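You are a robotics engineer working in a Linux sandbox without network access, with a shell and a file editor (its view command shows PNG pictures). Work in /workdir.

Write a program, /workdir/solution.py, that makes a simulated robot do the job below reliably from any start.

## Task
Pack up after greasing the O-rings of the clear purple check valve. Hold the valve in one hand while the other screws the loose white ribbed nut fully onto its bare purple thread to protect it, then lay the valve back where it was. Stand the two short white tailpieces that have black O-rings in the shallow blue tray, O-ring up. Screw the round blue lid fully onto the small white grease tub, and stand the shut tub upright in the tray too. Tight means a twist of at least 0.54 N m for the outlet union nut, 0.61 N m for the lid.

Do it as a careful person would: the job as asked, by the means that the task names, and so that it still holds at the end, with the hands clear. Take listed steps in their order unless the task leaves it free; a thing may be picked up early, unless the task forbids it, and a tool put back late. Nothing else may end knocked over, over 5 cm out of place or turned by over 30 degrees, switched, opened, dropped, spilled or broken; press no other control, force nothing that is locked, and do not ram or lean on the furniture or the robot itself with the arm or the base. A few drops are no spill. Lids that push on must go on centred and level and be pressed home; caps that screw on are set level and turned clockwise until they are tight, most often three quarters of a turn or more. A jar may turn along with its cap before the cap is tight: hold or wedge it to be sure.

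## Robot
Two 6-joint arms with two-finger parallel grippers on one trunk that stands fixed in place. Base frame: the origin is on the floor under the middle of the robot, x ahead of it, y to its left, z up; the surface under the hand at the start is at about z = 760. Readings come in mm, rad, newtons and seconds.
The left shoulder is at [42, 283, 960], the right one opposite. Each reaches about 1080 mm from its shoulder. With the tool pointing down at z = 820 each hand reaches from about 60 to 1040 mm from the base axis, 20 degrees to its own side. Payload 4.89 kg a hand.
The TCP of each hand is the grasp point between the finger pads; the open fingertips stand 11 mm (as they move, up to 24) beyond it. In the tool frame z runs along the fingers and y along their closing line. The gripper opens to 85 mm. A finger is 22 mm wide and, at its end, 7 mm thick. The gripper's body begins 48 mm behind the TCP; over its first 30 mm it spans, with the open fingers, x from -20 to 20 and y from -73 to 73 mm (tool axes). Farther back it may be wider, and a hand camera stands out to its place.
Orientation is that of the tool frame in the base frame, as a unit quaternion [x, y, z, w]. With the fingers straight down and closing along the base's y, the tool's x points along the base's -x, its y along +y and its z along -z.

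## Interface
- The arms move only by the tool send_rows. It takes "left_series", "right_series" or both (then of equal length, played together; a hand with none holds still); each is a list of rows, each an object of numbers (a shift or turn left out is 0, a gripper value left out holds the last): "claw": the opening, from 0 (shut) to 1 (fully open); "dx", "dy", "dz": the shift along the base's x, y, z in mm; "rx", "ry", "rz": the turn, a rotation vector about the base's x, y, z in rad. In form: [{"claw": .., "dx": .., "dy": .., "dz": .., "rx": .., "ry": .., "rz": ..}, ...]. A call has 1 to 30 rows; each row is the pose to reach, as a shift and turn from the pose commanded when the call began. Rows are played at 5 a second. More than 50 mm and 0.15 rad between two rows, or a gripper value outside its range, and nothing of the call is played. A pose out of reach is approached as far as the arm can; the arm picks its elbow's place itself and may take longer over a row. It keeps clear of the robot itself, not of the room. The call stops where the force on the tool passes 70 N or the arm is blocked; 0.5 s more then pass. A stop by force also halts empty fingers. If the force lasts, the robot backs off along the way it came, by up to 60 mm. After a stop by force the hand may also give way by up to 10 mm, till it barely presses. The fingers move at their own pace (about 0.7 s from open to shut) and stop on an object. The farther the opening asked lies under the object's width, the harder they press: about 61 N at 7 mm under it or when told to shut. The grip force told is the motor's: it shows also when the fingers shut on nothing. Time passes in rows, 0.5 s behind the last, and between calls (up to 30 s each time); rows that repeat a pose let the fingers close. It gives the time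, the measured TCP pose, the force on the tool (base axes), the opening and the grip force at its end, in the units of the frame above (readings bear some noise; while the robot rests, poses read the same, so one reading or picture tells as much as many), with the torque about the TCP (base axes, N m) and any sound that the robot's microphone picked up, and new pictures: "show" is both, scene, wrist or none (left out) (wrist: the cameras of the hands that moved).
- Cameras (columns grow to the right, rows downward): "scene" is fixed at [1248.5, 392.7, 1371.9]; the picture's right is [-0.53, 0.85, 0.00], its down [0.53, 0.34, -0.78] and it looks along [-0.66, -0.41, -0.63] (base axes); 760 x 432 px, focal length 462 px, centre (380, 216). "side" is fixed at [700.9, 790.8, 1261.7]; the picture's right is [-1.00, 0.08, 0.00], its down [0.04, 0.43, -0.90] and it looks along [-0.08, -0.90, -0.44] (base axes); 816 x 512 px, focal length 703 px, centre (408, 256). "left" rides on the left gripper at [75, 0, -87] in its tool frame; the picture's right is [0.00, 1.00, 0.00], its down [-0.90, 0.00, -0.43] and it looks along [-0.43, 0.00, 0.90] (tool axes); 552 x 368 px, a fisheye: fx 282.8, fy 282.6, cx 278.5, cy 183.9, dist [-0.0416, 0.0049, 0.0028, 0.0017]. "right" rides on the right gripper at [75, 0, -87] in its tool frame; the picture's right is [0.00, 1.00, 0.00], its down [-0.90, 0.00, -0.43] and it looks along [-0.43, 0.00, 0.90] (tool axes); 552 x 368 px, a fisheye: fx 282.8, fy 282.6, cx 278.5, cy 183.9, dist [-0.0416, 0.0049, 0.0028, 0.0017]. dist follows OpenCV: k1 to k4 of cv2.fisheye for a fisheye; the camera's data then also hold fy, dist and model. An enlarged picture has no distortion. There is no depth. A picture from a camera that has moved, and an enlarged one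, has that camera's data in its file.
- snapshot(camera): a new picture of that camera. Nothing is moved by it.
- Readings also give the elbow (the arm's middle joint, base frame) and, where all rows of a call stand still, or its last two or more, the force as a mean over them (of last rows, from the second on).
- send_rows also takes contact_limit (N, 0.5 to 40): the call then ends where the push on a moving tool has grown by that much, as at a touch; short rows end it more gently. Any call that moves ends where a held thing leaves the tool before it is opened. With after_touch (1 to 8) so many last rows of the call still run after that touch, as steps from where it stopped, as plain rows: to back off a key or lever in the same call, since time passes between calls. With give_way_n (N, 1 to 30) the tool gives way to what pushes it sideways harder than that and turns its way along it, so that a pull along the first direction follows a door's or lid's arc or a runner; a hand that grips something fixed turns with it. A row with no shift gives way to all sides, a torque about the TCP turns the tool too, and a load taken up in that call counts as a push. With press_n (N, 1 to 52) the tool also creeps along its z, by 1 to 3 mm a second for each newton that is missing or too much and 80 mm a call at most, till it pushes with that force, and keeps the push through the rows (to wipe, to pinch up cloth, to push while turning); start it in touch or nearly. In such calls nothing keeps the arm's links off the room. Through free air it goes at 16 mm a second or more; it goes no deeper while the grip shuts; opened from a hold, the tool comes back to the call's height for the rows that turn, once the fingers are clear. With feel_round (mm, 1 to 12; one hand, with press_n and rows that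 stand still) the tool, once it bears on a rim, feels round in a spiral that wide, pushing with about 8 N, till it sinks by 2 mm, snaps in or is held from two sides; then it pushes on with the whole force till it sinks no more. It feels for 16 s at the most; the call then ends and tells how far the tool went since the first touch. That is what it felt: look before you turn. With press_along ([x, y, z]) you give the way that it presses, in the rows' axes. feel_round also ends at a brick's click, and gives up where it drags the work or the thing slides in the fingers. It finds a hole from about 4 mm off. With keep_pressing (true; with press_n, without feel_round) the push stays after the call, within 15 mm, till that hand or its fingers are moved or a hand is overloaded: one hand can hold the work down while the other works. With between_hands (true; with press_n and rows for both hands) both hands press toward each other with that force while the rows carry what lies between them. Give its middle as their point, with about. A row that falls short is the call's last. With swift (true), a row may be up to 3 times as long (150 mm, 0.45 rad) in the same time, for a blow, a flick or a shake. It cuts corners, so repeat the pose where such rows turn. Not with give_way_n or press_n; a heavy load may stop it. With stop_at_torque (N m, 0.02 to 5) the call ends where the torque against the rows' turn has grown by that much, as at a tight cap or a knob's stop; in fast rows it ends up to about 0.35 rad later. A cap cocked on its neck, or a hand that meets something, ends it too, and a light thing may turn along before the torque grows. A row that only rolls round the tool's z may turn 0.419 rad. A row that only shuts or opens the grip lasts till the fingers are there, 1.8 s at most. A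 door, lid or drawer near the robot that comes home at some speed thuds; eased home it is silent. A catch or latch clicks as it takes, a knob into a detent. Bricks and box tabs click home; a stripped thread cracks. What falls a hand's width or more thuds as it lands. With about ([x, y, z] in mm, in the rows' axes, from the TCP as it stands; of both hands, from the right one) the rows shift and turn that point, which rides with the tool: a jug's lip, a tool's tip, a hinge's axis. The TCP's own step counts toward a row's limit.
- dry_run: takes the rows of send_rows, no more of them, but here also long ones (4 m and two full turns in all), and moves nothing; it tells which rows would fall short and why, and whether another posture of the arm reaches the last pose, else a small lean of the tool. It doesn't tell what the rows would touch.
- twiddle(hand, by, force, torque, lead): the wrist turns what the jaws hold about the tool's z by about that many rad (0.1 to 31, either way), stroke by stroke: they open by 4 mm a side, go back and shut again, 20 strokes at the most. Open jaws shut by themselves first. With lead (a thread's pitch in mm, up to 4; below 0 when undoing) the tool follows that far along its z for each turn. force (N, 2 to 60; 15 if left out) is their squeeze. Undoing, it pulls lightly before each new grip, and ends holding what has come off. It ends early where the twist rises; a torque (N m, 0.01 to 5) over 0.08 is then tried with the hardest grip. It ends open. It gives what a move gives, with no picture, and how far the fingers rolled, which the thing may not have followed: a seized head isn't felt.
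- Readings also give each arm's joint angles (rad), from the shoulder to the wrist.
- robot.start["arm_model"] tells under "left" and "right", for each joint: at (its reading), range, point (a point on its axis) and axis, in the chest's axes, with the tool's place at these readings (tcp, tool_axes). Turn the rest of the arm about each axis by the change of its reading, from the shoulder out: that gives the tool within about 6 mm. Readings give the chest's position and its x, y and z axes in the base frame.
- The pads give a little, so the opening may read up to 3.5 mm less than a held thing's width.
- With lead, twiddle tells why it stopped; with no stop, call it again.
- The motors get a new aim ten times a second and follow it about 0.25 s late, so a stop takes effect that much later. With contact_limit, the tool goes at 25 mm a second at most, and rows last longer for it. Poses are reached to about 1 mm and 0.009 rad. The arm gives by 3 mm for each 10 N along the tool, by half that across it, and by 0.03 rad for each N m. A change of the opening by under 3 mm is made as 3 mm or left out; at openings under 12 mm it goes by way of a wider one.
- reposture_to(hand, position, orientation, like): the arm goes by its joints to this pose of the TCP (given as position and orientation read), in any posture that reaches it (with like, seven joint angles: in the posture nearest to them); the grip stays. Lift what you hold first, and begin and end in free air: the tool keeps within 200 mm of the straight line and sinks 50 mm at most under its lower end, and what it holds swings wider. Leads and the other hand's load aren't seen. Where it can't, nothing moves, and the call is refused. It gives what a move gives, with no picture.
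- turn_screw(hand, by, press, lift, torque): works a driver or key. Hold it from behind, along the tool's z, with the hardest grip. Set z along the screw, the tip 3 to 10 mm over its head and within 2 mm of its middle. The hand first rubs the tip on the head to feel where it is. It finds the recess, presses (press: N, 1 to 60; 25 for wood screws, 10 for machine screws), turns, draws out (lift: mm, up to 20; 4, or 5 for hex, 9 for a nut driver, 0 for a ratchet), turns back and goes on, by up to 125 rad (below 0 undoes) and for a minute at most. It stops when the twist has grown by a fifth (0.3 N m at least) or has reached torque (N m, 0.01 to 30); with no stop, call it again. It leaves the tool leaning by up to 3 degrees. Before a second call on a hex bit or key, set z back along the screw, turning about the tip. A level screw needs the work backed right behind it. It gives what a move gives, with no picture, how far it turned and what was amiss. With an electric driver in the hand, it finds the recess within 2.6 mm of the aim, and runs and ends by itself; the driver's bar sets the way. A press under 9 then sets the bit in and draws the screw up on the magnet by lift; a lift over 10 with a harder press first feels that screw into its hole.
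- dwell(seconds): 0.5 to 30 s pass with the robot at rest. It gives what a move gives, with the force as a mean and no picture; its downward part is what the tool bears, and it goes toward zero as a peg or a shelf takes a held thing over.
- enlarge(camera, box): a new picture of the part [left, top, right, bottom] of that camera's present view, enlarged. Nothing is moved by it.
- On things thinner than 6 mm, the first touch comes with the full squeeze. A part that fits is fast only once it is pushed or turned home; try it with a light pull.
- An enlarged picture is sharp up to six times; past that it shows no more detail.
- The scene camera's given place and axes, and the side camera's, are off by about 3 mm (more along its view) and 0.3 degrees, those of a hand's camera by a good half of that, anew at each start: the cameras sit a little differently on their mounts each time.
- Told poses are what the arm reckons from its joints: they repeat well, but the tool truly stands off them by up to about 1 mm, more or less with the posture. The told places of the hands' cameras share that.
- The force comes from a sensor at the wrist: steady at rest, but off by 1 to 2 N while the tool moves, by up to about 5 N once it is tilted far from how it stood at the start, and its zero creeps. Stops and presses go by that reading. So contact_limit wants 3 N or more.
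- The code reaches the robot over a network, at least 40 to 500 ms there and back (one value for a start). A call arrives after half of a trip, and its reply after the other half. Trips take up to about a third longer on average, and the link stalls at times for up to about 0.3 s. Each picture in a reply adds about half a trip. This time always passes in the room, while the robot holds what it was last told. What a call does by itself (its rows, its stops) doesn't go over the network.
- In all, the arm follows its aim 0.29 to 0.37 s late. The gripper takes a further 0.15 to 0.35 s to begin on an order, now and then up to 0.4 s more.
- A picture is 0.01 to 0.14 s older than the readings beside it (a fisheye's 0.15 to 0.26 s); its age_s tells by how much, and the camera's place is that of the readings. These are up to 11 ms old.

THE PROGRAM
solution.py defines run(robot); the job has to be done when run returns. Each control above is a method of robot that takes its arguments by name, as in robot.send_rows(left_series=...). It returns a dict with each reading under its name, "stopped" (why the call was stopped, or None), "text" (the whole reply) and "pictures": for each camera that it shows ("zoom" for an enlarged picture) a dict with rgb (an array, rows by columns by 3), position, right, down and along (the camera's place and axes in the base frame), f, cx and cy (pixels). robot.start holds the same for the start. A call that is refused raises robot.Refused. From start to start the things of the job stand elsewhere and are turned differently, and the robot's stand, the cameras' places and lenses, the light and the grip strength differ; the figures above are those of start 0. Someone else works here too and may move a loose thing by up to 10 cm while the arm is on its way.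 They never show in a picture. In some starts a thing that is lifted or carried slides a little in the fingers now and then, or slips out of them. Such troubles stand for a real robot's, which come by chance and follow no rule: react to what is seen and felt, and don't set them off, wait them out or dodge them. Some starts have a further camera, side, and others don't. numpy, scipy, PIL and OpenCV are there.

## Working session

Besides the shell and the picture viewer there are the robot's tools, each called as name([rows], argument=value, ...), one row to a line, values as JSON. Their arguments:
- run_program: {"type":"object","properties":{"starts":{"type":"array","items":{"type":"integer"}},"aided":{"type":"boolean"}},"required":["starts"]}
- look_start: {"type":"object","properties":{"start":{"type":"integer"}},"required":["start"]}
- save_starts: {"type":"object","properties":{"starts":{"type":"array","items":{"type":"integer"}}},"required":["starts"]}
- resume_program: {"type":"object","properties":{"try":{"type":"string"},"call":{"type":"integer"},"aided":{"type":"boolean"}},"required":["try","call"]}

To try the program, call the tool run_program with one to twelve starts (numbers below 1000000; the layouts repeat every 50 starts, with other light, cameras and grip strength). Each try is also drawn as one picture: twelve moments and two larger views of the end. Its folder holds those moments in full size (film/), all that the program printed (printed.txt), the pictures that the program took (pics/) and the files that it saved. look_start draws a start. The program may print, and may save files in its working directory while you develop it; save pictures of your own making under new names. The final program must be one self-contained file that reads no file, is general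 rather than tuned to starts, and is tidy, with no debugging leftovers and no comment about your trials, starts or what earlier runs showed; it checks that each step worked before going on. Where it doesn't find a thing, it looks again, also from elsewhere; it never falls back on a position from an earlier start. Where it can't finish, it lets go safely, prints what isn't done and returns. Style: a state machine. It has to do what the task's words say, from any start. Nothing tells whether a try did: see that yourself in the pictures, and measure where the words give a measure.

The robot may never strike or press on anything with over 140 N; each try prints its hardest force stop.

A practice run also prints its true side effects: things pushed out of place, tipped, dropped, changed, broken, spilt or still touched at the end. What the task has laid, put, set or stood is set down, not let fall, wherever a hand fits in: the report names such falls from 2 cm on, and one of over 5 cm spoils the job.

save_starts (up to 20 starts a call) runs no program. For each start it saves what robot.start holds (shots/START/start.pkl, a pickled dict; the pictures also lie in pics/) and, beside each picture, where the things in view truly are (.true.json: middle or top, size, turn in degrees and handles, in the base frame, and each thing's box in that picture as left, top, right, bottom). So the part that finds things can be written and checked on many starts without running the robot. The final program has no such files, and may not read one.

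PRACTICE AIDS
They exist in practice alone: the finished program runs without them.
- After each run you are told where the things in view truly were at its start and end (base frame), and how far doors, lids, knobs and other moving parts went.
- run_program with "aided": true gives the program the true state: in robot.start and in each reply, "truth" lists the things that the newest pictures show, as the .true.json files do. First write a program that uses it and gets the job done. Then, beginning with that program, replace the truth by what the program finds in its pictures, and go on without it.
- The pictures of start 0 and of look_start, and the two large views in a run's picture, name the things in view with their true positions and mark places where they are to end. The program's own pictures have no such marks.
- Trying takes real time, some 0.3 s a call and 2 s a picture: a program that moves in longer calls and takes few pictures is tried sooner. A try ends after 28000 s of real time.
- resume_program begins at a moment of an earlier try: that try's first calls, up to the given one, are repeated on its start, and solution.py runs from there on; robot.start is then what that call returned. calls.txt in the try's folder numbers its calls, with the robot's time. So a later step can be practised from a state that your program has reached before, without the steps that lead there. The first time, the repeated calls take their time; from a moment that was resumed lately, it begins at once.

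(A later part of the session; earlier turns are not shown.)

```bash
cd /workdir && cat src/d_arm.py src/e_room.py
```

```text
# ---------------------------------------------------------------- arms

FULL_OPENING = 85.0
ROLL_LIMIT = 2.85           # how far the last joint is used, either way


class Mishap(Exception):
    """A step did not work out; the job goes on from a new look at the bench."""


def tip_length(opening):
    """How far the fingertips stand beyond the TCP."""
    return np.sqrt(57.8 ** 2 - (opening / 2 - 5.4) ** 2) - 33.4


class Kinematics:
    def __init__(self, model, chest):
        self.used = [i for i, axis in enumerate(model["axis"]) if np.any(axis)]
        self.rest = np.array(model["at"])[self.used]
        self.limits = np.array(model["range"])[self.used] + [0.1, -0.1]
        self.limits[2, 0] = 0.27            # keep the elbow a little bent
        self.points = chest.place(np.array(model["point"])[self.used])
        self.axes = unit(np.array(model["axis"])[self.used] @ chest.axes.T)
        self.tool = chest * Pose(np.array(model["tcp"]), rot(rotvec(np.array(model["tool_axes"]).T)))

    def forward(self, joints):
        """The tool's pose, and a point on and the direction of each joint's axis."""
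        moved = Pose(np.zeros(3), np.eye(3))
        points, axes = [], []
        for turn, point, axis in zip(rot(self.axes * (joints - self.rest)[:, None]), self.points, self.axes):
            points.append(moved.place(point))
            axes.append(moved.axes @ axis)
            moved = moved * Pose(point - turn @ point, turn)
        return moved * self.tool, np.array(points), np.array(axes)

    def solve(self, target):
        """Joint angles for the pose, with the elbow up and the wrist outward, or None."""
        joints = self.rest.copy()
        for _ in range(30):
            pose, points, axes = self.forward(joints)
            error = np.r_[(target.at - pose.at) / 300, np.cross(pose.z, target.z)]
            jacobian = np.vstack([np.cross(axes, pose.at - points).T / 300, axes.T - np.outer(pose.z, axes @ pose.z)])[:, :5]
            if np.abs(error).max() < 1e-3:
                roll = rotvec(target.axes @ pose.axes.T) @ axes[5]
                joints[5] = (joints[5] + roll + np.pi) % (2 * np.pi) - np.pi
                return joints if np.all((joints > self.limits[:, 0]) & (joints < self.limits[:, 1])) else None
            step = np.linalg.solve(jacobian.T @ jacobian + 1e-3 * np.eye(5), jacobian.T @ error)
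            joints[:5] += step * min(1.0, 0.6 / np.abs(step).max())
            joints[2] = max(joints[2], 0.15)
        return None


class Link:
    """The robot, with its newest readings."""

    def __init__(self, robot):
        self.robot = robot
        self.readings = robot.start

    def call(self, control, **arguments):
        try:
            reply = getattr(self.robot, control)(**arguments)
        except self.robot.Refused as refusal:
            raise Mishap(f"{control} was refused: {refusal}") from refusal
        if "left_position" in reply:
            self.readings = reply
        return reply

    def picture(self, camera, box=None):
        if box is None:
            return self.call("snapshot", camera=camera)["pictures"][camera]
        return self.call("enlarge", camera=camera, box=box)["pictures"]["zoom"]


class Hand:
    def __init__(self, link, name):
        start = link.robot.start
        self.link, self.name = link, name
        self.side = 1.0 if name == "left" else -1.0
        chest = Pose(np.array(start["chest position"]), np.array(start["chest axes"]).T)
        self.arm = Kinematics(start["arm_model"][name], chest)
        self.base = self.arm.points[0]
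        self.roll_sense = np.sign(self.arm.axes[5] @ self.arm.tool.z)
        self.lens = start["pictures"][name]
        self.mount = self.pose.inverse() * Camera(self.lens).pose
        self.camera_error = np.zeros(3)     # told minus true place of the camera, in the tool's axes
        self.load = None                    # the thing in the fingers
        self.grip = None                    # its pose in the tool's axes

    def reading(self, name):
        return np.array(self.link.readings[f"{self.name}_{name}"], float)

    @property
    def pose(self):
        return Pose(self.reading("position"), Rotation.from_quat(self.reading("orientation")).as_matrix())

    @property
    def held(self):
        return self.pose * self.grip

    @property
    def joints(self):
        return self.reading("joint angles")[self.arm.used]

    @property
    def opening(self):
        return float(self.reading("opening"))

    @property
    def roll(self):
        """The last joint's angle, growing as the tool turns a right-hand thread on."""
        return self.roll_sense * self.joints[5]

    @property
    def twist_felt(self):
        """The torque about the tool's z; positive where it resists screwing on."""
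        return float(-self.reading("ft_torque") @ self.pose.z)

    def with_roll(self, pose, roll):
        """The pose turned about the tool's z so that the last joint stands at that roll."""
        for turn in (0.0, 1.0):
            turned = Pose(pose.at, pose.axes @ rot(Z * turn))
            joints = self.arm.solve(turned)
            if joints is not None:
                return Pose(pose.at, turned.axes @ rot(Z * (roll - self.roll_sense * joints[5])))
        raise Mishap(f"the {self.name} hand cannot reach {pose.at.round()}")

    def reachable(self, pose):
        """The pose, drawn in toward the shoulder as far as the arm needs."""
        inward = heading(bearing(self.base - pose.at))
        nearer = (pose.shifted(shift * inward) for shift in range(0, 100, 10))
        return next((other for other in nearer if self.arm.solve(other) is not None), pose)

    def look(self, point=None, radius=None):
        """The hand camera's view: whole, or enlarged round the point."""
        box = None if point is None else Camera(self.lens, self.pose * self.mount).box(point, radius)
        return View(self.link.picture(self.name, box), self.pose.axes @ self.camera_error)

    def send(self, rows, **options):
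        """Play rows; returns why they were stopped, if they were."""
        stopped = self.link.call("send_rows", **{f"{self.name}_series": rows}, **options)["stopped"]
        self.check_load()
        return stopped

    def check_load(self):
        if self.load and self.opening < self.load.part.width - 12:
            lost, self.load = self.load, None
            lost.lose(self.pose.at)
            raise Mishap(f"the {lost.name} slipped out of the {self.name} hand")

    def play(self, poses, opening=None, settle=1, **options):
        """Go through the poses, one a row, and rest at the last for some rows."""
        poses = list(poses) + [poses[-1]] * settle
        for first in range(0, len(poses), 30):
            origin, turn, rows = self.pose, np.zeros(3), []
            for pose in poses[first:first + 30]:
                turn, before = rotvec(pose.axes @ origin.axes.T), turn
                if np.linalg.norm(turn - before) > np.pi:
                    turn = turn - 2 * np.pi * unit(turn)
                rows.append(dict(zip(("dx", "dy", "dz", "rx", "ry", "rz"), map(float, (*(pose.at - origin.at), *turn)))))
                if opening is not None:
                    rows[-1]["claw"] = float(np.clip(opening / FULL_OPENING, 0, 1))
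            stopped = self.send(rows, **options)
            if stopped:
                return stopped
        return None

    def line(self, start, end, step):
        """Poses along a straight line; the turn is made the way round that the joints allow."""
        turn = rotvec(end.axes @ start.axes.T)
        shares = np.linspace(0, 1, 17)
        first, last = self.arm.solve(start), self.arm.solve(end)
        first = self.joints if first is None else first
        if np.linalg.norm(turn) < 0.4 and (last is None or abs(last[5] - first[5]) < np.pi):
            axes = [rot(u * turn) @ start.axes for u in shares]
        elif last is None:
            raise Mishap(f"the {self.name} hand cannot reach {end.at.round()}")
        else:
            axes = [self.arm.forward(first + u * (last - first))[0].axes for u in shares]
            axes[0], axes[-1] = start.axes, end.axes
        turns = [rotvec(b @ a.T) for a, b in zip(axes, axes[1:])]
        count = int(max(1, np.ceil(np.linalg.norm(end.at - start.at) / step),
                        np.ceil(16 * np.linalg.norm(turns, axis=1).max() / 0.13)))
        poses = []
        for u in np.arange(1, count + 1) / count:
            k = min(int(16 * u), 15)
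            poses.append(Pose(start.at + u * (end.at - start.at), rot((16 * u - k) * turns[k]) @ axes[k]))
        return poses

    def move(self, *targets, opening=None, settle=1):
        """Straight lines through free air."""
        poses, start = [], self.pose
        for target in targets:
            poses += self.line(start, target, 30.0 if self.load else 42.0)
            start = target
        stopped = self.play(poses, opening, settle)
        if not stopped and 3 < np.linalg.norm(self.pose.at - start.at) < 25:
            stopped = self.play([start])
        if stopped or np.linalg.norm(self.pose.at - start.at) > 8:
            raise Mishap(f"the {self.name} hand did not get to {start.at.round()}: {stopped}")

    def align(self, target, tolerance=0.3):
        """Go to a pose nearby and trim away what is left of the error."""
        for _ in range(3):
            self.move(target, settle=2)
            if np.linalg.norm(self.pose.at - target.at) < tolerance:
                break

    def feel(self, target, step=4.0, limit=5.0):
        """Go slowly toward the target; tells whether something was touched on the way."""
        return bool(self.play(self.line(self.pose, target, step), contact_limit=limit))

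    def fingers(self, opening):
        self.play([self.pose], opening)

    def twist(self, by, step, axis, **options):
        """Turn about the z of the pose `axis` as onto a right-hand thread; tells whether it was stopped."""
        count = int(np.ceil(abs(by) / step))
        rows = [dict(zip(("rx", "ry", "rz"), map(float, -axis.z * by * k / count))) for k in range(1, count + 1)]
        return bool(self.send(rows, about=(axis.at - self.pose.at).tolist(), **options))

    def roll_to(self, roll):
        by = roll - self.roll
        count = int(np.ceil(abs(by) / 0.4))
        self.send([dict(zip(("rx", "ry", "rz"), map(float, self.pose.z * by * k / count))) for k in range(1, count + 1)])

    def torque(self):
        """The twist felt after a rest."""
        self.link.call("dwell", seconds=0.5)
        return self.twist_felt

    def hold(self, thing, pose):
        """Note that the thing, at this pose, is in the fingers; these keep it in their middle."""
        grip = self.pose.inverse() * pose
        self.load, self.grip = thing, grip.shifted(-Y * grip.place(thing.part.pinch * Z * (thing.kind not in VALVES))[1])

    def find_between(self, thing, outline, guess):
        """Measure a thing that is between the fingers."""
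        view = self.look(guess.place(thing.part.pinch * Z), 55)
        found = measure_held(view, outline, guess, self.pose.axes)
        if found.support < 0.5:
            raise Mishap(f"the {thing.name} is not between the fingers as it should be")
        return found.pose

    def check_grip(self):
        self.hold(self.load, self.find_between(self.load, self.load.part.held, self.held))

    def grasp(self, thing, width):
        """Shut the fingers on the thing; tells whether something of that width is between them."""
        self.fingers(0.0)
        if abs(self.opening - width) < 4.5:
            self.hold(thing, thing.pose)
        return self.load is thing

    def let_go(self, margin=11.0):
        if self.load:
            self.load.pose = self.held
        self.load = None
        self.fingers(self.opening + margin)

# ---------------------------------------------------------------- things and the room between them

# width: between the fingers. radius, height: the room it takes. pinch: where the pads take it,
# above its foot. tips: how far above its foot the fingertips stay. sight: the radius that a close
# look takes in. support: how much of its outline has to show. held: its outline in the fingers.
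Part = namedtuple("Part", "width radius height pinch tips sight support held")

PARTS = {
    "valve": Part(60.5, 31.0, 61.0, 30.5, 12.0, 105.0, 0.4, None),
    "capped valve": Part(60.5, 31.0, 61.0, 30.5, 12.0, 105.0, 0.4, None),
    "nut": Part(61.5, 31.5, 29.0, 14.5, 3.5, 55.0, 0.7, "held nut"),
    "tailpiece": Part(49.4, 25.0, 32.0, 29.0, 17.0, 55.0, 0.7, "tailpiece"),
    "lid": Part(54.0, 27.0, 15.0, 8.0, 2.0, 55.0, 0.6, "lid"),
    "open tub": Part(48.6, 32.0, 43.0, 37.0, 30.0, 55.0, 0.6, "open tub"),
    "tub": Part(54.0, 32.0, 46.5, 39.5, 31.5, 55.0, 0.45, "tub"),
    "tray": Part(120.0, 0.0, 20.0, 0.0, 0.0, 130.0, 0.35, None),
}
TRAY_INSIDE = np.array([82.0, 57.0])    # half length and half width
TRAY_FLOOR = 4.0
VALVE_PINCH = 10.0                      # along its axis, from the middle of its body
HOLD_HEIGHT = 230.0                     # a level hand's wrist hangs clear of the bench at this height
STAND_OFF = 110.0                       # how far back a level hand waits
ALL_ROUND = np.radians(np.arange(-180, 180, 15))
TILTS = np.radians([0, 6, 12, 18, 24, 29, 34, 39, 45])


class Thing:
    def __init__(self, name, kind):
        self.name, self.kind = name, kind
        self.pose = None        # unknown till it has been spotted
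        self.home = None        # where it was first picked up
        self.lost_at = None     # where it was last, if it has gone from there
        self.fitted = False     # a cap that has gone onto its neck is no longer a thing of its own

    @property
    def part(self):
        return PARTS[self.kind]

    @property
    def upset(self):
        """Whether a thing that should stand is leaning, on its side or upside down."""
        return bool(self.pose) and self.kind not in VALVES and self.pose.z[2] < 0.975

    @property
    def middle(self):
        return self.pose.place(self.part.height / 2 * Z * (self.kind not in VALVES))

    def lose(self, place):
        self.pose, self.lost_at = None, place

    def posts(self):
        """Upright cylinders (x, y, radius, top) that cover the thing."""
        part, pose = self.part, self.pose
        if self.kind in VALVES:
            return valve_posts(pose)
        if self.kind == "tray":
            u, v = TRAY_INSIDE + 1.5
            rim = [(a, b, 0) for a in np.linspace(-u, u, 29) for b in (-v, v)]
            rim += [(a, b, 0) for a in (-u, u) for b in np.linspace(-v, v, 21)]
            return [(*point[:2], 2.0, TABLE + part.height) for point in pose.place(rim)]
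        if self.upset:
            return [(*self.middle[:2], part.radius + 5, self.middle[2] + part.radius)]
        return [(*pose.at[:2], part.radius, pose.at[2] + part.height)]


def valve_posts(pose):
    return [(*pose.place(s * Z)[:2], 33.0, TABLE + 62.0) for s in np.linspace(-58, 58, 7)]


def find_clutter(views):
    """Posts for whatever coloured or dark stands on the bench: the space that no view sees through."""
    plain = []
    for view in views:
        odd = ((view.layers["colour"] > 0.3) | (view.layers["light"] < -0.9)).astype(np.uint8)
        view.layers["odd"] = cv2.morphologyEx(odd, cv2.MORPH_CLOSE, np.ones((9, 9), np.uint8)).astype(np.float32)
    heights = np.arange(15.0, 170.0, 10.0)
    for height in heights:
        points = grid(BENCH, 6.0, height)
        odd = np.array([view.sample("odd", view.project(points)) for view in views])
        plain.append(np.any(odd < 0.3, axis=0) | (np.sum(odd >= 0.3, axis=0) < len(views) - 2))
    solid = ~np.array(plain)
    tops = np.max(solid * heights[:, None, None], axis=0)
    keep = solid[:7].any(axis=0) & (solid.sum(axis=0) > 1)
    return np.c_[points[keep][:, :2], np.full(keep.sum(), 6.0), TABLE + tops[keep] + 12.0]


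def clearance(balls, posts):
    """The smallest gap between balls (x, y, z, radius) that come down from above and the posts."""
    beside = np.linalg.norm(balls[:, None, :2] - posts[None, :, :2], axis=2) - posts[:, 2]
    above = balls[:, 2, None] - posts[:, 3]
    gaps = np.where(above > 0, np.hypot(np.maximum(beside, 0), above), beside) - balls[:, 3, None]
    return float(np.min(gaps, initial=100.0))


def hand_balls(hand, pose, joints, opening):
    """Balls that outline the fingers, the gripper with its camera, and the wrist."""
    tip, half = tip_length(opening), opening / 2
    quarter = [(11, half, tip_length(opening - 10), 0), (11, half + 7, tip, 0), (0, half + 7, tip, 0),
               (6, half + 10, tip - 22, 6), (6, half + 17, tip - 45, 9), (8, half + 19, -60, 12), (8, 22, -60, 12)]
    balls = [(i * x, j * y, z, r) for x, y, z, r in quarter for i in (-1, 1) for j in (-1, 1)]
    balls = np.array(balls + [(0, 0, -110, 42), (0, 0, -170, 42), (78, 0, -92, 24), (-48, 0, -105, 32)], float)
    balls[:, :3] = pose.place(balls[:, :3])
    points = hand.arm.forward(joints)[1]
    wrist = [points[5], points[4], points[3], (points[3] + points[4]) / 2, (2 * points[3] + points[2]) / 3]
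    return np.vstack([balls, np.c_[wrist, np.full(5, 58.0)]])


def pinch_pose(part, foot, axes):
    """The tool's pose with these axes on a part that stands at the pose foot."""
    tilt = angle(axes[:, 2], -foot.z)
    room = part.pinch - part.tips
    depth = max(4.5, (room - 11.0 * np.sin(tilt)) / np.cos(tilt))
    aside = np.clip(11.0 - (room - depth * np.cos(tilt)) / (np.sin(tilt) + 1e-6), 0.0, 7.0) * (depth == 4.5)
    back = tip_length(part.width) - depth
    return Pose(foot.place(part.pinch * Z) + axes @ [aside * np.sign(axes[:, 0] @ foot.z), 0.0, -back], axes)


def raised(pose, height):
    """The tool's pose drawn back along its fingers, at a slope of 45 degrees or more, to that height."""
    back = -pose.z if pose.z[2] < -0.7 else Z
    return pose.shifted(back / back[2] * max(0.0, height - pose.at[2]))


def carried(pose, before, after):
    """The pose moved along with a thing that went from before to after."""
    return pose.turned(swing(before.z, after.z), before.at).shifted(after.at - before.at)


def best_pose(hand, poses, opening, posts):
    """Of the poses that the hand can come down to, the freest and handiest, as (cost, pose)."""
    best = np.inf, None
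    for pose in poses:
        joints = hand.arm.solve(pose)
        if joints is None or abs(joints[5]) > ROLL_LIMIT or hand.arm.solve(raised(pose.shifted(45.0 * Z), TABLE + 170)) is None:
            continue
        near = posts[np.linalg.norm(posts[:, :2] - pose.at[:2], axis=1) < 420]
        balls = hand_balls(hand, pose, joints, opening)
        gap = min(clearance(balls, near), np.min((balls[:, 2] - balls[:, 3])[balls[:, 3] > 10]) - TABLE)
        cost = (max(0.0, 16 - gap) + 5 * max(0.0, 2 - gap) + 12 * max(0.0, 0.55 - joints[2])
                + 0.5 * abs(joints[5] - hand.joints[5]))
        if cost < best[0]:
            best = cost, pose
    return best


def headings(hand, point, tilt):
    """Headings worth trying: any for an upright tool, outward ones for a leaning one."""
    outward = bearing(point - hand.base)
    return outward + (ALL_ROUND if tilt < 0.05 else np.radians(np.arange(-75, 76, 12.5)))


def tilt_needed(hand, points):
    """About how far the tool has to lean outward to reach down to the points."""
    reaches = np.hypot(800 + 100 * np.cos(TILTS) + 242 * np.sin(TILTS), 133)
    distance = np.linalg.norm(points[..., :2] - hand.base[:2], axis=-1)
    return np.interp(distance, np.r_[reaches, reaches[-1] + 100], np.r_[TILTS, 4.0])


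def plan_slots(tray, jobs, posts):
    """Places in the tray for the jobs (part, hand), in their order.

    They keep off the walls, off each other and off the posts, leave room for the fingers,
    and need as little lean of the tool as may be.
    """
    random = np.random.default_rng(0)
    margins = np.array([[part.radius - (3.5 if part is PARTS["tailpiece"] else 0)] for part, _ in jobs])
    room = TRAY_INSIDE - margins
    places = random.uniform(-1, 1, (6000, len(jobs), 2)) * room
    for spread in (12.0, 6.0, 3.0, 1.5, 0.0):
        spots = tray.place(np.pad(places, ((0, 0), (0, 0), (0, 1))))[..., :2]
        gaps = list(np.min(room - np.abs(places), axis=2).T + 2.0)
        cost = np.zeros(len(places))
        others = [(post[:2], post[2]) for post in posts]
        for k, (part, hand) in enumerate(jobs):
            spot = spots[:, k]
            tilt = tilt_needed(hand, spot)
            cost += 9 * tilt + 80 * np.maximum(0, tilt - 0.62)
            gaps += [np.linalg.norm(spot - at, axis=1) - part.radius - radius for at, radius in others]
            if others:
                outward = bearing(tray.at - hand.base)
                sides = [(part.width / 2 + 7) * heading(outward + np.pi / 2 + a)[:2] for a in np.radians([-30, -15, 15, 30])]
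                gaps.append(np.max([np.min([np.linalg.norm(spot + s * side - at, axis=1) - radius - 8
                                            for at, radius in others for s in (-1, 1)], axis=0) for side in sides], axis=0))
            others.append((spot, part.radius))
        cost += np.sum(np.exp(np.minimum((9.0 - np.array(gaps)) / 2.5, 20)), axis=0)
        order = np.argsort(cost)
        places = np.repeat(places[order[:60]], 50, axis=0)
        places = np.clip(places + random.normal(0, 1, places.shape) * spread, -room, room)
    return [level(spot, TRAY_FLOOR) for spot in spots[order[0]]]


def on_table(points, margin=0.0):
    return points[..., 0] - np.abs(points[..., 1]) > TABLE_CORNER + np.sqrt(2) * margin


def free_spots(wish, posts):
    """Places on the table round the wish, those first that are near it and far from the posts."""
    points = grid(around(wish, 130.0), 10.0, 0.0).reshape(-1, 3)
    points = points[on_table(points, 90.0)]
    gaps = np.min(np.linalg.norm(points[:, None, :2] - posts[:, :2], axis=2) - posts[:, 2], axis=1, initial=100.0)
    return points[np.argsort(0.35 * np.linalg.norm(points[:, :2] - wish[:2], axis=1) - gaps)]
```

```bash
cd /workdir && cat src/f_bench.py src/g_rescue.py; cat dev/build.py
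```

```text
# ---------------------------------------------------------------- finding and moving things

def poll(views, kind):
    """Places on the bench where the views see this kind of thing, as (votes, pose)."""
    hits = [(score, view.pixels_per_mm(pose.at), pose) for view in views for score, pose in spot(view, kind, BENCH)]
    places = []
    for _, _, pose in hits:
        near = [hit for hit in hits if apart(hit[2].at, pose.at) < 30]
        places.append((sum(hit[0] for hit in near), max(near, key=lambda hit: hit[0] * hit[1] ** 2)[2]))
    return places


class Bench:
    """What is known about the bench, and the ways to look at, take and put down its things."""

    def __init__(self, robot):
        self.link = Link(robot)
        self.hands = Hand(self.link, "left"), Hand(self.link, "right")
        self.cameras = [name for name in ("scene", "side") if name in robot.start["pictures"]]
        self.valve, self.nut, self.tray = Thing("valve", "valve"), Thing("nut", "nut"), Thing("tray", "tray")
        self.tailpieces = Thing("first tailpiece", "tailpiece"), Thing("second tailpiece", "tailpiece")
        self.lid, self.tub = Thing("lid", "lid"), Thing("tub", "open tub")
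        self.clutter = np.zeros((0, 4))

    @property
    def things(self):
        """The things of the job that are neither in a hand nor fitted to another."""
        things = self.valve, self.nut, *self.tailpieces, self.lid, self.tub, self.tray
        return [thing for thing in things if not thing.fitted and all(hand.load is not thing for hand in self.hands)]

    def other(self, hand):
        return self.hands[hand is self.hands[0]]

    def carrying(self):
        """A hand that has a load, if any; that with the valve comes last."""
        loaded = [hand for hand in self.hands if hand.load]
        return min(loaded, key=lambda hand: hand.load is self.valve, default=None)

    def nearest_hand(self, point):
        """Of the empty hands, the one whose shoulder is nearest."""
        return min(self.hands, key=lambda hand: (bool(hand.load), apart(hand.base, point)))

    def posts(self, without=()):
        """All that stands on the bench."""
        posts = [post for thing in self.things if thing.pose and thing not in without for post in thing.posts()]
        return np.vstack([self.clutter, *posts])

    def in_tray(self, point):
        return bool(self.tray.pose and np.all(np.abs(self.tray.pose.inverse().place(point)[:2]) < TRAY_INSIDE - 12))

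    def stowed(self, thing):
        """Whether it stands in the tray."""
        return (thing in self.things and thing is not self.tray and bool(thing.pose)
                and not thing.upset and self.in_tray(thing.pose.at))

    def floor(self, point):
        return level(point, TRAY_FLOOR if self.in_tray(point) else 0.0)

    def occupied(self, point, thing):
        """Whether another thing is known to be there."""
        return thing is not self.tray and any(apart(point, post) < post[2] + 5 for other in self.things
                                              if other.pose and other not in (thing, self.tray) for post in other.posts())

    # ---- looking

    def tour(self, attempt):
        """Views of the whole bench, from other places at each attempt."""
        sway = 45.0 * min(attempt, 1) * heading(2.4 * attempt)
        for hand in self.hands:
            self.park(hand)
        views = [View(self.link.picture(name)) for name in self.cameras]
        for hand in self.hands:
            for x, y, yaw in ((420.0, 90.0, 0.0), (720.0, 170.0, -0.3)):
                self.travel(hand, hand.reachable(Pose(level([x, hand.side * y], 270.0) + sway, aim(hand.side * yaw))))
                views.append(hand.look())
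            self.park(hand)
        return views

    def survey(self, views):
        """Find the things in the views, and what else stands in the way.

        What was measured before is kept if it is still there. Lost things are left to a closer search.
        """
        known = {thing: thing.pose for thing in self.things
                 if thing.lost_at is None and not thing.upset and not self.stowed(thing)}
        places = [(*place, kind) for kind in sorted({thing.kind for thing in known}) for place in poll(views, kind)]
        for thing in known:
            thing.pose = None
        for votes, pose, kind in sorted(places, key=lambda place: -place[0]):
            shifts = {thing: apart(last.at, pose.at) if last else 150.0
                      for thing, last in known.items() if thing.kind == kind and not thing.pose}
            thing = min(shifts, key=shifts.get, default=None)
            if thing and votes > 0.9 and not self.occupied(pose.at, thing):
                thing.pose = known[thing] if shifts[thing] < 20 else pose
        for thing, last in known.items():
            if last and not thing.pose:
                thing.lose(last.at)
        self.clutter = find_clutter(views)
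        self.forget_clutter()

    def forget_clutter(self):
        """Drop the clutter that is only a thing of the job."""
        clutter = self.clutter
        posts = np.vstack([post for thing in self.things if thing.pose for post in thing.posts()] + [np.zeros(4)])
        beside = np.min(np.linalg.norm(clutter[:, None, :2] - posts[:, :2], axis=2) - posts[:, 2], axis=1)
        self.clutter = clutter[(beside > 18) & ~np.array([self.in_tray(post[:3]) for post in clutter], bool)]

    def guesses(self, hand, thing):
        """Where the thing was last seen, and then where it may have been moved to."""
        last = thing.pose
        yield last
        area = around(last.at, 130 + thing.part.sight)
        for name in (hand.name, *self.cameras):
            view = hand.look() if name == hand.name else View(self.link.picture(name))
            yield from (pose for _, pose in spot(view, thing.kind, area)[:3] if not self.occupied(pose.at, thing))

    def locate(self, hand, thing):
        """Measure the thing with the hand's camera; returns how far it is from where it was thought to be."""
        last = thing.pose
        for guess in self.guesses(hand, thing):
            if thing is self.valve:
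                way = guess.z if thing.kind == "valve" else guess.z * np.sign(guess.z @ thing.home.z)
                guess = standing(level(guess.at, thing.part.pinch), heading(bearing(way)))
            elif thing is not self.tray:
                guess = standing(self.floor(guess.at))
            view = hand.look(guess.at + thing.part.pinch / 2 * Z, thing.part.sight)
            pose, support, _ = measure(view, thing.kind, guess)
            if support > thing.part.support:
                if thing not in (self.valve, self.tray):
                    hand.camera_error = hand.camera_error + 0.7 * (pose.at[2] - guess.at[2]) * Z @ hand.pose.axes
                thing.pose = pose.shifted(Z * (guess.at[2] - pose.at[2]))
                return apart(last.at, pose.at) + 60 * angle(last.z, pose.z)
        thing.lose(last.at)
        raise Mishap(f"the {thing.name} is not where it was")

    def locate_tray(self, hand):
        """Measure the tray; what stands in it has gone along if it was moved. Returns its change of pose."""
        last, goods = self.tray.pose, [thing for thing in self.things if self.stowed(thing)]
        moved = self.locate(hand, self.tray)
        if self.tray.pose.axes[:, 0] @ last.axes[:, 0] < 0:
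            self.tray.pose = self.tray.pose.turned(rot(np.pi * Z), self.tray.pose.at)
        change = self.tray.pose * last.inverse()
        for thing in goods if moved > 15 else ():
            thing.pose = standing(change.place(thing.pose.at))
        return change

    # ---- moving

    def safe_height(self, hand, target):
        """How high the TCP has to be on the way to the target."""
        start, posts = hand.pose.at, self.posts()
        way = (target.at - start)[:2]
        shares = np.clip((posts[:, :2] - start[:2]) @ way / (way @ way + 1e-9), 0, 1)
        near = np.linalg.norm(start[:2] + shares[:, None] * way - posts[:, :2], axis=1) < posts[:, 2] + 100
        hang = max(24.0, hand.load.part.pinch + 15 if hand.load else 0.0)
        return np.max(posts[near, 3], initial=TABLE + 20) + hang + 20

    def travel(self, hand, target, **options):
        """Draw back to a safe height if need be, cross over, and come down to the target."""
        height = self.safe_height(hand, target)
        ends = [hand.reachable(raised(pose, height)) for pose in (hand.pose, target) if pose.at[2] < height - 3]
        hand.move(*ends, target, **options)

    def park(self, hand):
        home = Pose(np.array([470.0, hand.side * 330.0, TABLE + 280.0]), aim(0.0))
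        if np.linalg.norm(hand.pose.at - home.at) > 10:
            self.travel(hand, home, opening=None if hand.load else FULL_OPENING, settle=0)

    def look_down(self, hand, point, distance, yaw=0.0):
        """Aim the hand's camera at the point, from as nearly above it as the arm reaches.

        yaw: the side that the camera stands on, 0 for the robot's.
        """
        outward = bearing(point - hand.base)
        for tilt in TILTS:
            axes = rot(Z * outward) @ rot(-Y * tilt) @ aim(yaw)
            pose = Pose(point - distance * axes[:, 2], axes)
            if hand.arm.solve(pose.shifted(20 * heading(outward))) is not None:
                return self.travel(hand, pose, opening=None if hand.load else FULL_OPENING, settle=2)
        raise Mishap(f"the {hand.name} hand cannot look at {point.round()}")

    def obstacles(self, hand, without=()):
        """The things on the bench, and the other arm with its load."""
        other = self.other(hand)
        balls = hand_balls(other, other.pose, other.joints, other.opening)
        arm = np.c_[balls[:, :2], balls[:, 3] + 25, balls[:, 2] + balls[:, 3] + 60]
        return np.vstack([self.posts(without), arm])

    def grasps(self, hand, thing, tilt):
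        """Tool poses that take the thing, leaning by the tilt."""
        if thing is not self.valve:
            return [pinch_pose(thing.part, thing.pose, aim(yaw, tilt, tilt > 0))
                    for yaw in headings(hand, thing.pose.at, tilt)]
        return [pinch_pose(thing.part, standing(level(thing.pose.place(VALVE_PINCH * Z))), aim(bearing(thing.pose.z)))]

    def plan_grasp(self, hand, thing, tilt):
        """The best pose to take the thing from, as (cost, pose)."""
        return best_pose(hand, self.grasps(hand, thing, tilt), thing.part.width + 16, self.obstacles(hand, [thing]))

    def take(self, hand, thing, tilt=0.0):
        """Look at the thing from above and again from close by, and pick it up."""
        part = thing.part
        rise = (part.height - part.tips + 14) * Z
        if not self.other(hand).load:
            self.park(self.other(hand))
        for _ in range(5):
            target, planned_for = self.plan_grasp(hand, thing, tilt)[1], thing.pose
            if target is None:
                raise Mishap(f"the {hand.name} hand cannot reach the {thing.name}")
            self.travel(hand, raised(target.shifted(rise), TABLE + 125), opening=part.width + 16, settle=2)
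            if self.locate(hand, thing) > 8:
                continue
            hand.move(carried(target, planned_for, thing.pose).shifted(rise), settle=2)
            if self.locate(hand, thing) > 4:
                continue
            target = carried(target, planned_for, thing.pose)
            if not hand.feel(target) and hand.grasp(thing, part.width):
                thing.home = thing.home or thing.pose
                hand.move(hand.pose.shifted(rise), settle=0)
                return
            hand.fingers(part.width + 16)
            hand.move(hand.pose.shifted(rise), settle=0)
        raise Mishap(f"the {thing.name} could not be picked up")

    def plan_put(self, hand, foot):
        """The best tool pose that stands the load on that spot."""
        upright = Pose(foot, swing(hand.held.z, Z) @ hand.held.axes)
        return self.best_put(hand, [upright.turned(rot(Z * yaw), foot) for yaw in np.radians(np.arange(0, 360, 10))])

    def best_put(self, hand, places):
        """The best tool pose that has the load at one of these poses."""
        poses = [place * hand.grip.inverse() for place in places]
        target = best_pose(hand, poses, hand.opening + 11, self.obstacles(hand))[1]
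        if target is None:
            raise Mishap(f"the {hand.name} hand cannot reach the place for the {hand.load.name}")
        return target

    def set_down(self, hand, target):
        """Lower the load till it rests, let go of it and draw back."""
        thing = hand.load
        self.travel(hand, target.shifted(55 * Z), settle=0)
        touched = hand.feel(target.shifted(5 * Z), limit=4.0) or hand.feel(target.shifted(-22 * Z), 1.5, limit=4.0)
        if not touched or hand.pose.at[2] > target.at[2] + 13:
            hand.move(target.shifted(55 * Z))
            raise Mishap(f"the {thing.name} did not come to rest where it should")
        hand.let_go()
        hand.move(hand.pose.shifted((thing.part.height - thing.part.tips + 14) * Z), settle=0)
        hand.move(hand.reachable(raised(hand.pose, TABLE + 125)), settle=2)

    def free_spot(self, hand, wish):
        """A free spot of the table near the wish, where the hand is handy."""
        reach = np.clip(apart(wish, hand.base), 560.0, 720.0)
        posts = np.vstack([self.obstacles(hand), *(valve_posts(self.valve.home) if self.valve.home else [])])
        return free_spots(hand.base + reach * heading(bearing(wish - hand.base)), posts)[0]

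    def put_aside(self, hand):
        """Stand the load on the table, and see that it stands."""
        thing, foot = hand.load, self.free_spot(hand, hand.pose.at)
        self.travel(hand, self.plan_put(hand, foot).shifted(55 * Z), settle=2)
        hand.check_grip()
        self.set_down(hand, self.plan_put(hand, foot))
        self.locate(hand, thing)

    def abandon(self, hand):
        """Lower the load however it sits in the fingers, and let go. The valve goes to its old place."""
        if hand.load is self.valve:
            low = Pose(level(self.valve.home.at, 12.0), aim(bearing(self.valve.home.z)))
        else:
            low = Pose(self.free_spot(hand, np.array([600.0, 0.0, TABLE])) + 12.0 * Z, aim(0.0))
        self.travel(hand, low.shifted(130 * Z))
        hand.feel(low, 3.0)
        hand.let_go()
        hand.move(hand.pose.shifted(70 * Z))

    def bring_near(self, hand, thing):
        """Move a thing that is hard to get at, or in the way, to a free spot."""
        self.take(hand, thing, min(TILTS, key=lambda tilt: self.plan_grasp(hand, thing, tilt)[0] + 5 * tilt))
        self.put_aside(hand)
        self.park(hand)

    def holding_pose(self, holder, hand, wish):
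        """A level pose for the holder, near the wish, that both arms reach and that clears the bench."""
        posts = self.posts()
        for spot in free_spots(wish, posts):
            pose = Pose(level(spot, HOLD_HEIGHT), aim(-0.6 * holder.side, np.pi / 2))
            joints = [holder.arm.solve(pose.shifted(-back * pose.z)) for back in (0.0, STAND_OFF + 15)]
            above = hand.arm.solve(Pose(pose.at + [60.0, 60.0 * holder.side, 135.0], aim(0.0)))
            if all(j is not None for j in (*joints, above)) and clearance(hand_balls(holder, pose, joints[0], 60.0), posts) > 10:
                return pose
        raise Mishap("there is no room for the two hands to work together")


# ---------------------------------------------------------------- things that have been dropped

# How a part is taken when it is upside down, measured from its top.
UPTURNED = {"nut": PARTS["nut"], "lid": PARTS["lid"],
            "tailpiece": PARTS["tailpiece"]._replace(width=42.0, pinch=24.0, tips=11.0),
            "tub": PARTS["tub"]._replace(width=64.0, pinch=37.0, tips=25.0)}
# The height of its axis and the axis's slope when it lies on its side.
LYING = {"nut": (30.3, 0.0), "lid": (27.0, 0.0), "tailpiece": (23.0, 0.13), "tub": (32.0, 0.0)}
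# Leans of the tool for a quarter turn, and whether its camera is then on top.
QUARTER_LEANS = (np.radians(50), True), (np.radians(40), False)


def busy_map(views):
    """For each cell of the bench, how rich in edges the views agree it is."""
    points = grid(BENCH, 4.0, 20.0)
    maps = []
    for view in views:
        edges = sum(np.hypot(*np.gradient(view.layers[layer])) for layer in ("light", "blue"))
        view.layers["busy"] = cv2.GaussianBlur(np.minimum(edges, 0.08), (0, 0), 2.0)
        plane = view.sample("busy", view.project(points))
        maps.append(cv2.blur(np.nan_to_num(plane - np.nanpercentile(plane, 25), nan=0.08), (7, 7)))
    return points, np.sort(maps, axis=0)[1].astype(np.float32)


def resting_poses(kind, place, yaws):
    """Ways in which a part may have come to rest about the place, each with the play that it has."""
    height, (lying, slope) = PARTS[kind].height, LYING[kind]
    for spot in grid(around(place + 5.0, 15.0), 10.0, place[2] - TABLE).reshape(-1, 3):
        yield standing(spot), [8, 8, 2, 0, 0, 0]
        yield standing(spot + height * Z, -Z), [8, 8, 2, 0, 0, 0]
        for yaw in yaws:
            axis = unit(heading(yaw) + slope * Z)
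            yield standing(spot + lying * Z - height / 2 * axis, axis), [8, 8, 2, 0.03, 0.03, 0.25]
        for yaw in yaws[::2]:
            axis = unit(0.45 * heading(yaw) + Z)
            yield standing(spot + (height / 2 + 9) * Z - height / 2 * axis, axis), [8, 8, 5, 0.15, 0.15, 0]


def measure_any_way(views, kind, place, yaws):
    """Fit a part that stands, is upside down, or lies with its top toward one of the yaws.

    The best rough fits are refined in each view by itself, which takes up that view's camera error.
    """
    outline, fits = "whole " + kind, []
    rough = [fit(views, outline, pose, play, reach=9.0, close=1.5) for pose, play in resting_poses(kind, place, yaws)]
    for start in sorted(rough, key=lambda found: -found.hits * found.support)[:12]:
        poses, supports, hits = zip(*(fit([view], outline, start.pose, [2, 2, 2, 0, 0, 0], reach=3.0) for view in views))
        fits.append(Fit(Pose(np.mean([pose.at for pose in poses], axis=0), start.pose.axes), np.mean(supports), sum(hits)))
    return max(fits, key=lambda found: found.hits * found.support)


class Rescue:
    """Finds a thing that is gone from its place, and stands it up again if it has toppled."""

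    def __init__(self, bench):
        self.bench = bench
        self.background = None      # the busy map of the bench without its small parts

    def survey(self, views):
        bench = self.bench
        points, busy = busy_map(views)
        for thing in bench.things:
            if thing.kind not in LYING:
                thing.lost_at = None
        bench.survey(views)
        if self.background is None:
            self.background = cv2.dilate(busy, np.ones((3, 3), np.uint8))
            for thing in bench.things:
                if thing.pose and thing not in (bench.valve, bench.tray):
                    self.background[np.linalg.norm(points - thing.middle, axis=2) < 50] = 0
        news = (busy - self.background) * on_table(points)
        for thing in bench.things:
            if thing.lost_at is not None and thing.kind in LYING:
                any(self.examine(thing, place) for place in self.suspects(thing, views, points, news))
        bench.forget_clutter()

    def suspects(self, thing, views, points, news):
        """Places where the lost thing may be, the likeliest first."""
        bench = self.bench
        news = cv2.GaussianBlur(news, (0, 0), 4.0)
        peaks = (news == cv2.dilate(news, np.ones((11, 11), np.uint8))) & (news > 0.008)
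        places = [(votes, pose.at) for votes, pose in poll(views, thing.kind) if votes > 0.9]
        places += [(80 * news[i, j], points[i, j]) for i, j in zip(*np.nonzero(peaks))]
        places += [(0.5, thing.lost_at)]
        chosen = []
        for _, place in sorted(places, key=lambda p: apart(p[1], thing.lost_at) / 150 - p[0]):
            if (on_table(place) and tilt_needed(bench.nearest_hand(place), place) < 1.0
                    and not bench.occupied(place, thing) and all(apart(place, other) > 20 for other in chosen)):
                chosen.append(bench.floor(place))
        return chosen[:4]

    def examine(self, thing, place, yaws=ALL_ROUND[::2]):
        """Look at the place from three sides; tells whether the thing is there."""
        bench = self.bench
        hand = bench.nearest_hand(place)
        bench.park(bench.other(hand))
        views = []
        for yaw in (-2.1, 0.0, 2.1):
            bench.look_down(hand, place + 20 * Z, 110.0, yaw)
            views.append(hand.look(place + 20 * Z, 65.0))
        found = measure_any_way(views, thing.kind, place, yaws)
        if found.support > 0.55:
            thing.pose, thing.lost_at = found.pose, None
            if not thing.upset:
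                thing.pose = standing(bench.floor(found.pose.at))
        return found.support > 0.55

    def grasps(self, thing):
        """How to take the toppled thing: its measures, the grasps that can turn it, and those that only move it."""
        pose, part = thing.pose, thing.part
        if pose.z[2] > 0.6:
            return part, [pinch_pose(part, pose, swing(Z, pose.z) @ aim(yaw)) for yaw in ALL_ROUND], []
        if pose.z[2] < -0.6:
            part, foot = UPTURNED[thing.kind], standing(self.bench.floor(pose.at))
            return (part, [pinch_pose(part, foot, aim(yaw, *lean)) for yaw in ALL_ROUND for lean in QUARTER_LEANS],
                    [pinch_pose(part, foot, aim(yaw)) for yaw in ALL_ROUND])
        yaw, pinch = bearing(-pose.z), pose.place(part.pinch * Z)
        steep = [aim(yaw, tilt, tilt > 0) for tilt in np.radians([-35, -20, -1, 1, 20])]
        return (part, [pinch_pose(part, pose, aim(yaw, *lean)) for lean in QUARTER_LEANS],
                [Pose(pinch - (tip_length(part.width) - 10) * axes[:, 2], axes) for axes in steep])

    def quarter_turn(self, thing):
        """Turn the thing a quarter of a turn toward upright, or else move it to where that can be done."""
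        bench = self.bench
        part, turning, moving = self.grasps(thing)
        plans = [(cost + extra, pose, hand, not extra) for hand in bench.hands for extra, poses in ((0, turning), (25, moving))
                 for cost, pose in [best_pose(hand, poses, part.width + 16, bench.posts([thing]))]]
        _, grasp, hand, turns = min(plans, key=lambda plan: plan[0])
        if grasp is None:
            raise Mishap(f"no hand reaches the toppled {thing.name}")
        bench.park(bench.other(hand))
        bench.travel(hand, grasp.shifted(-45 * grasp.z), opening=part.width + 16, settle=2)
        if hand.feel(grasp) or not hand.grasp(thing, part.width):
            hand.fingers(part.width + 16)
            thing.lose(thing.middle)
            raise Mishap(f"the toppled {thing.name} could not be picked up")
        hand.move(hand.pose.shifted(60 * Z), settle=0)
        held, spot = hand.held, bench.free_spot(hand, hand.pose.at)
        if turns and held.z[2] > -0.7:
            target = bench.plan_put(hand, spot)
        else:
            axis = -heading(bearing(hand.pose.z)) if turns else held.z
            height = LYING[thing.kind][0] if axis[2] > -0.7 else thing.part.height / 2
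            rest = Pose(spot + height * Z - thing.part.height / 2 * axis, swing(held.z, axis) @ held.axes)
            across = bearing(spot - hand.base) + np.pi / 2 - bearing(axis)
            target = bench.best_put(hand, [rest.turned(rot(Z * (across + turn)), spot)
                                           for turn in np.radians([-20, 0, 20, 160, 180, 200])])
        bench.set_down(hand, target)
        place, yaws = bench.floor(thing.middle), bearing(thing.pose.z) + np.radians([0, -20, 20])
        thing.lose(place)
        if not self.examine(thing, place, yaws):
            raise Mishap(f"the {thing.name} did not stay where it was put")
import sys,glob
src=''.join(open(f).read() for f in sorted(glob.glob('/workdir/src/[a-z]_*.py')))
for extra in sys.argv[1:]:
    src+='\n\n'+open(f'/workdir/dev/{extra}.py').read()
open('/workdir/solution.py','w').write(src)
compile(src,'solution.py','exec'); print(len(src.split('\n')),'lines')
```

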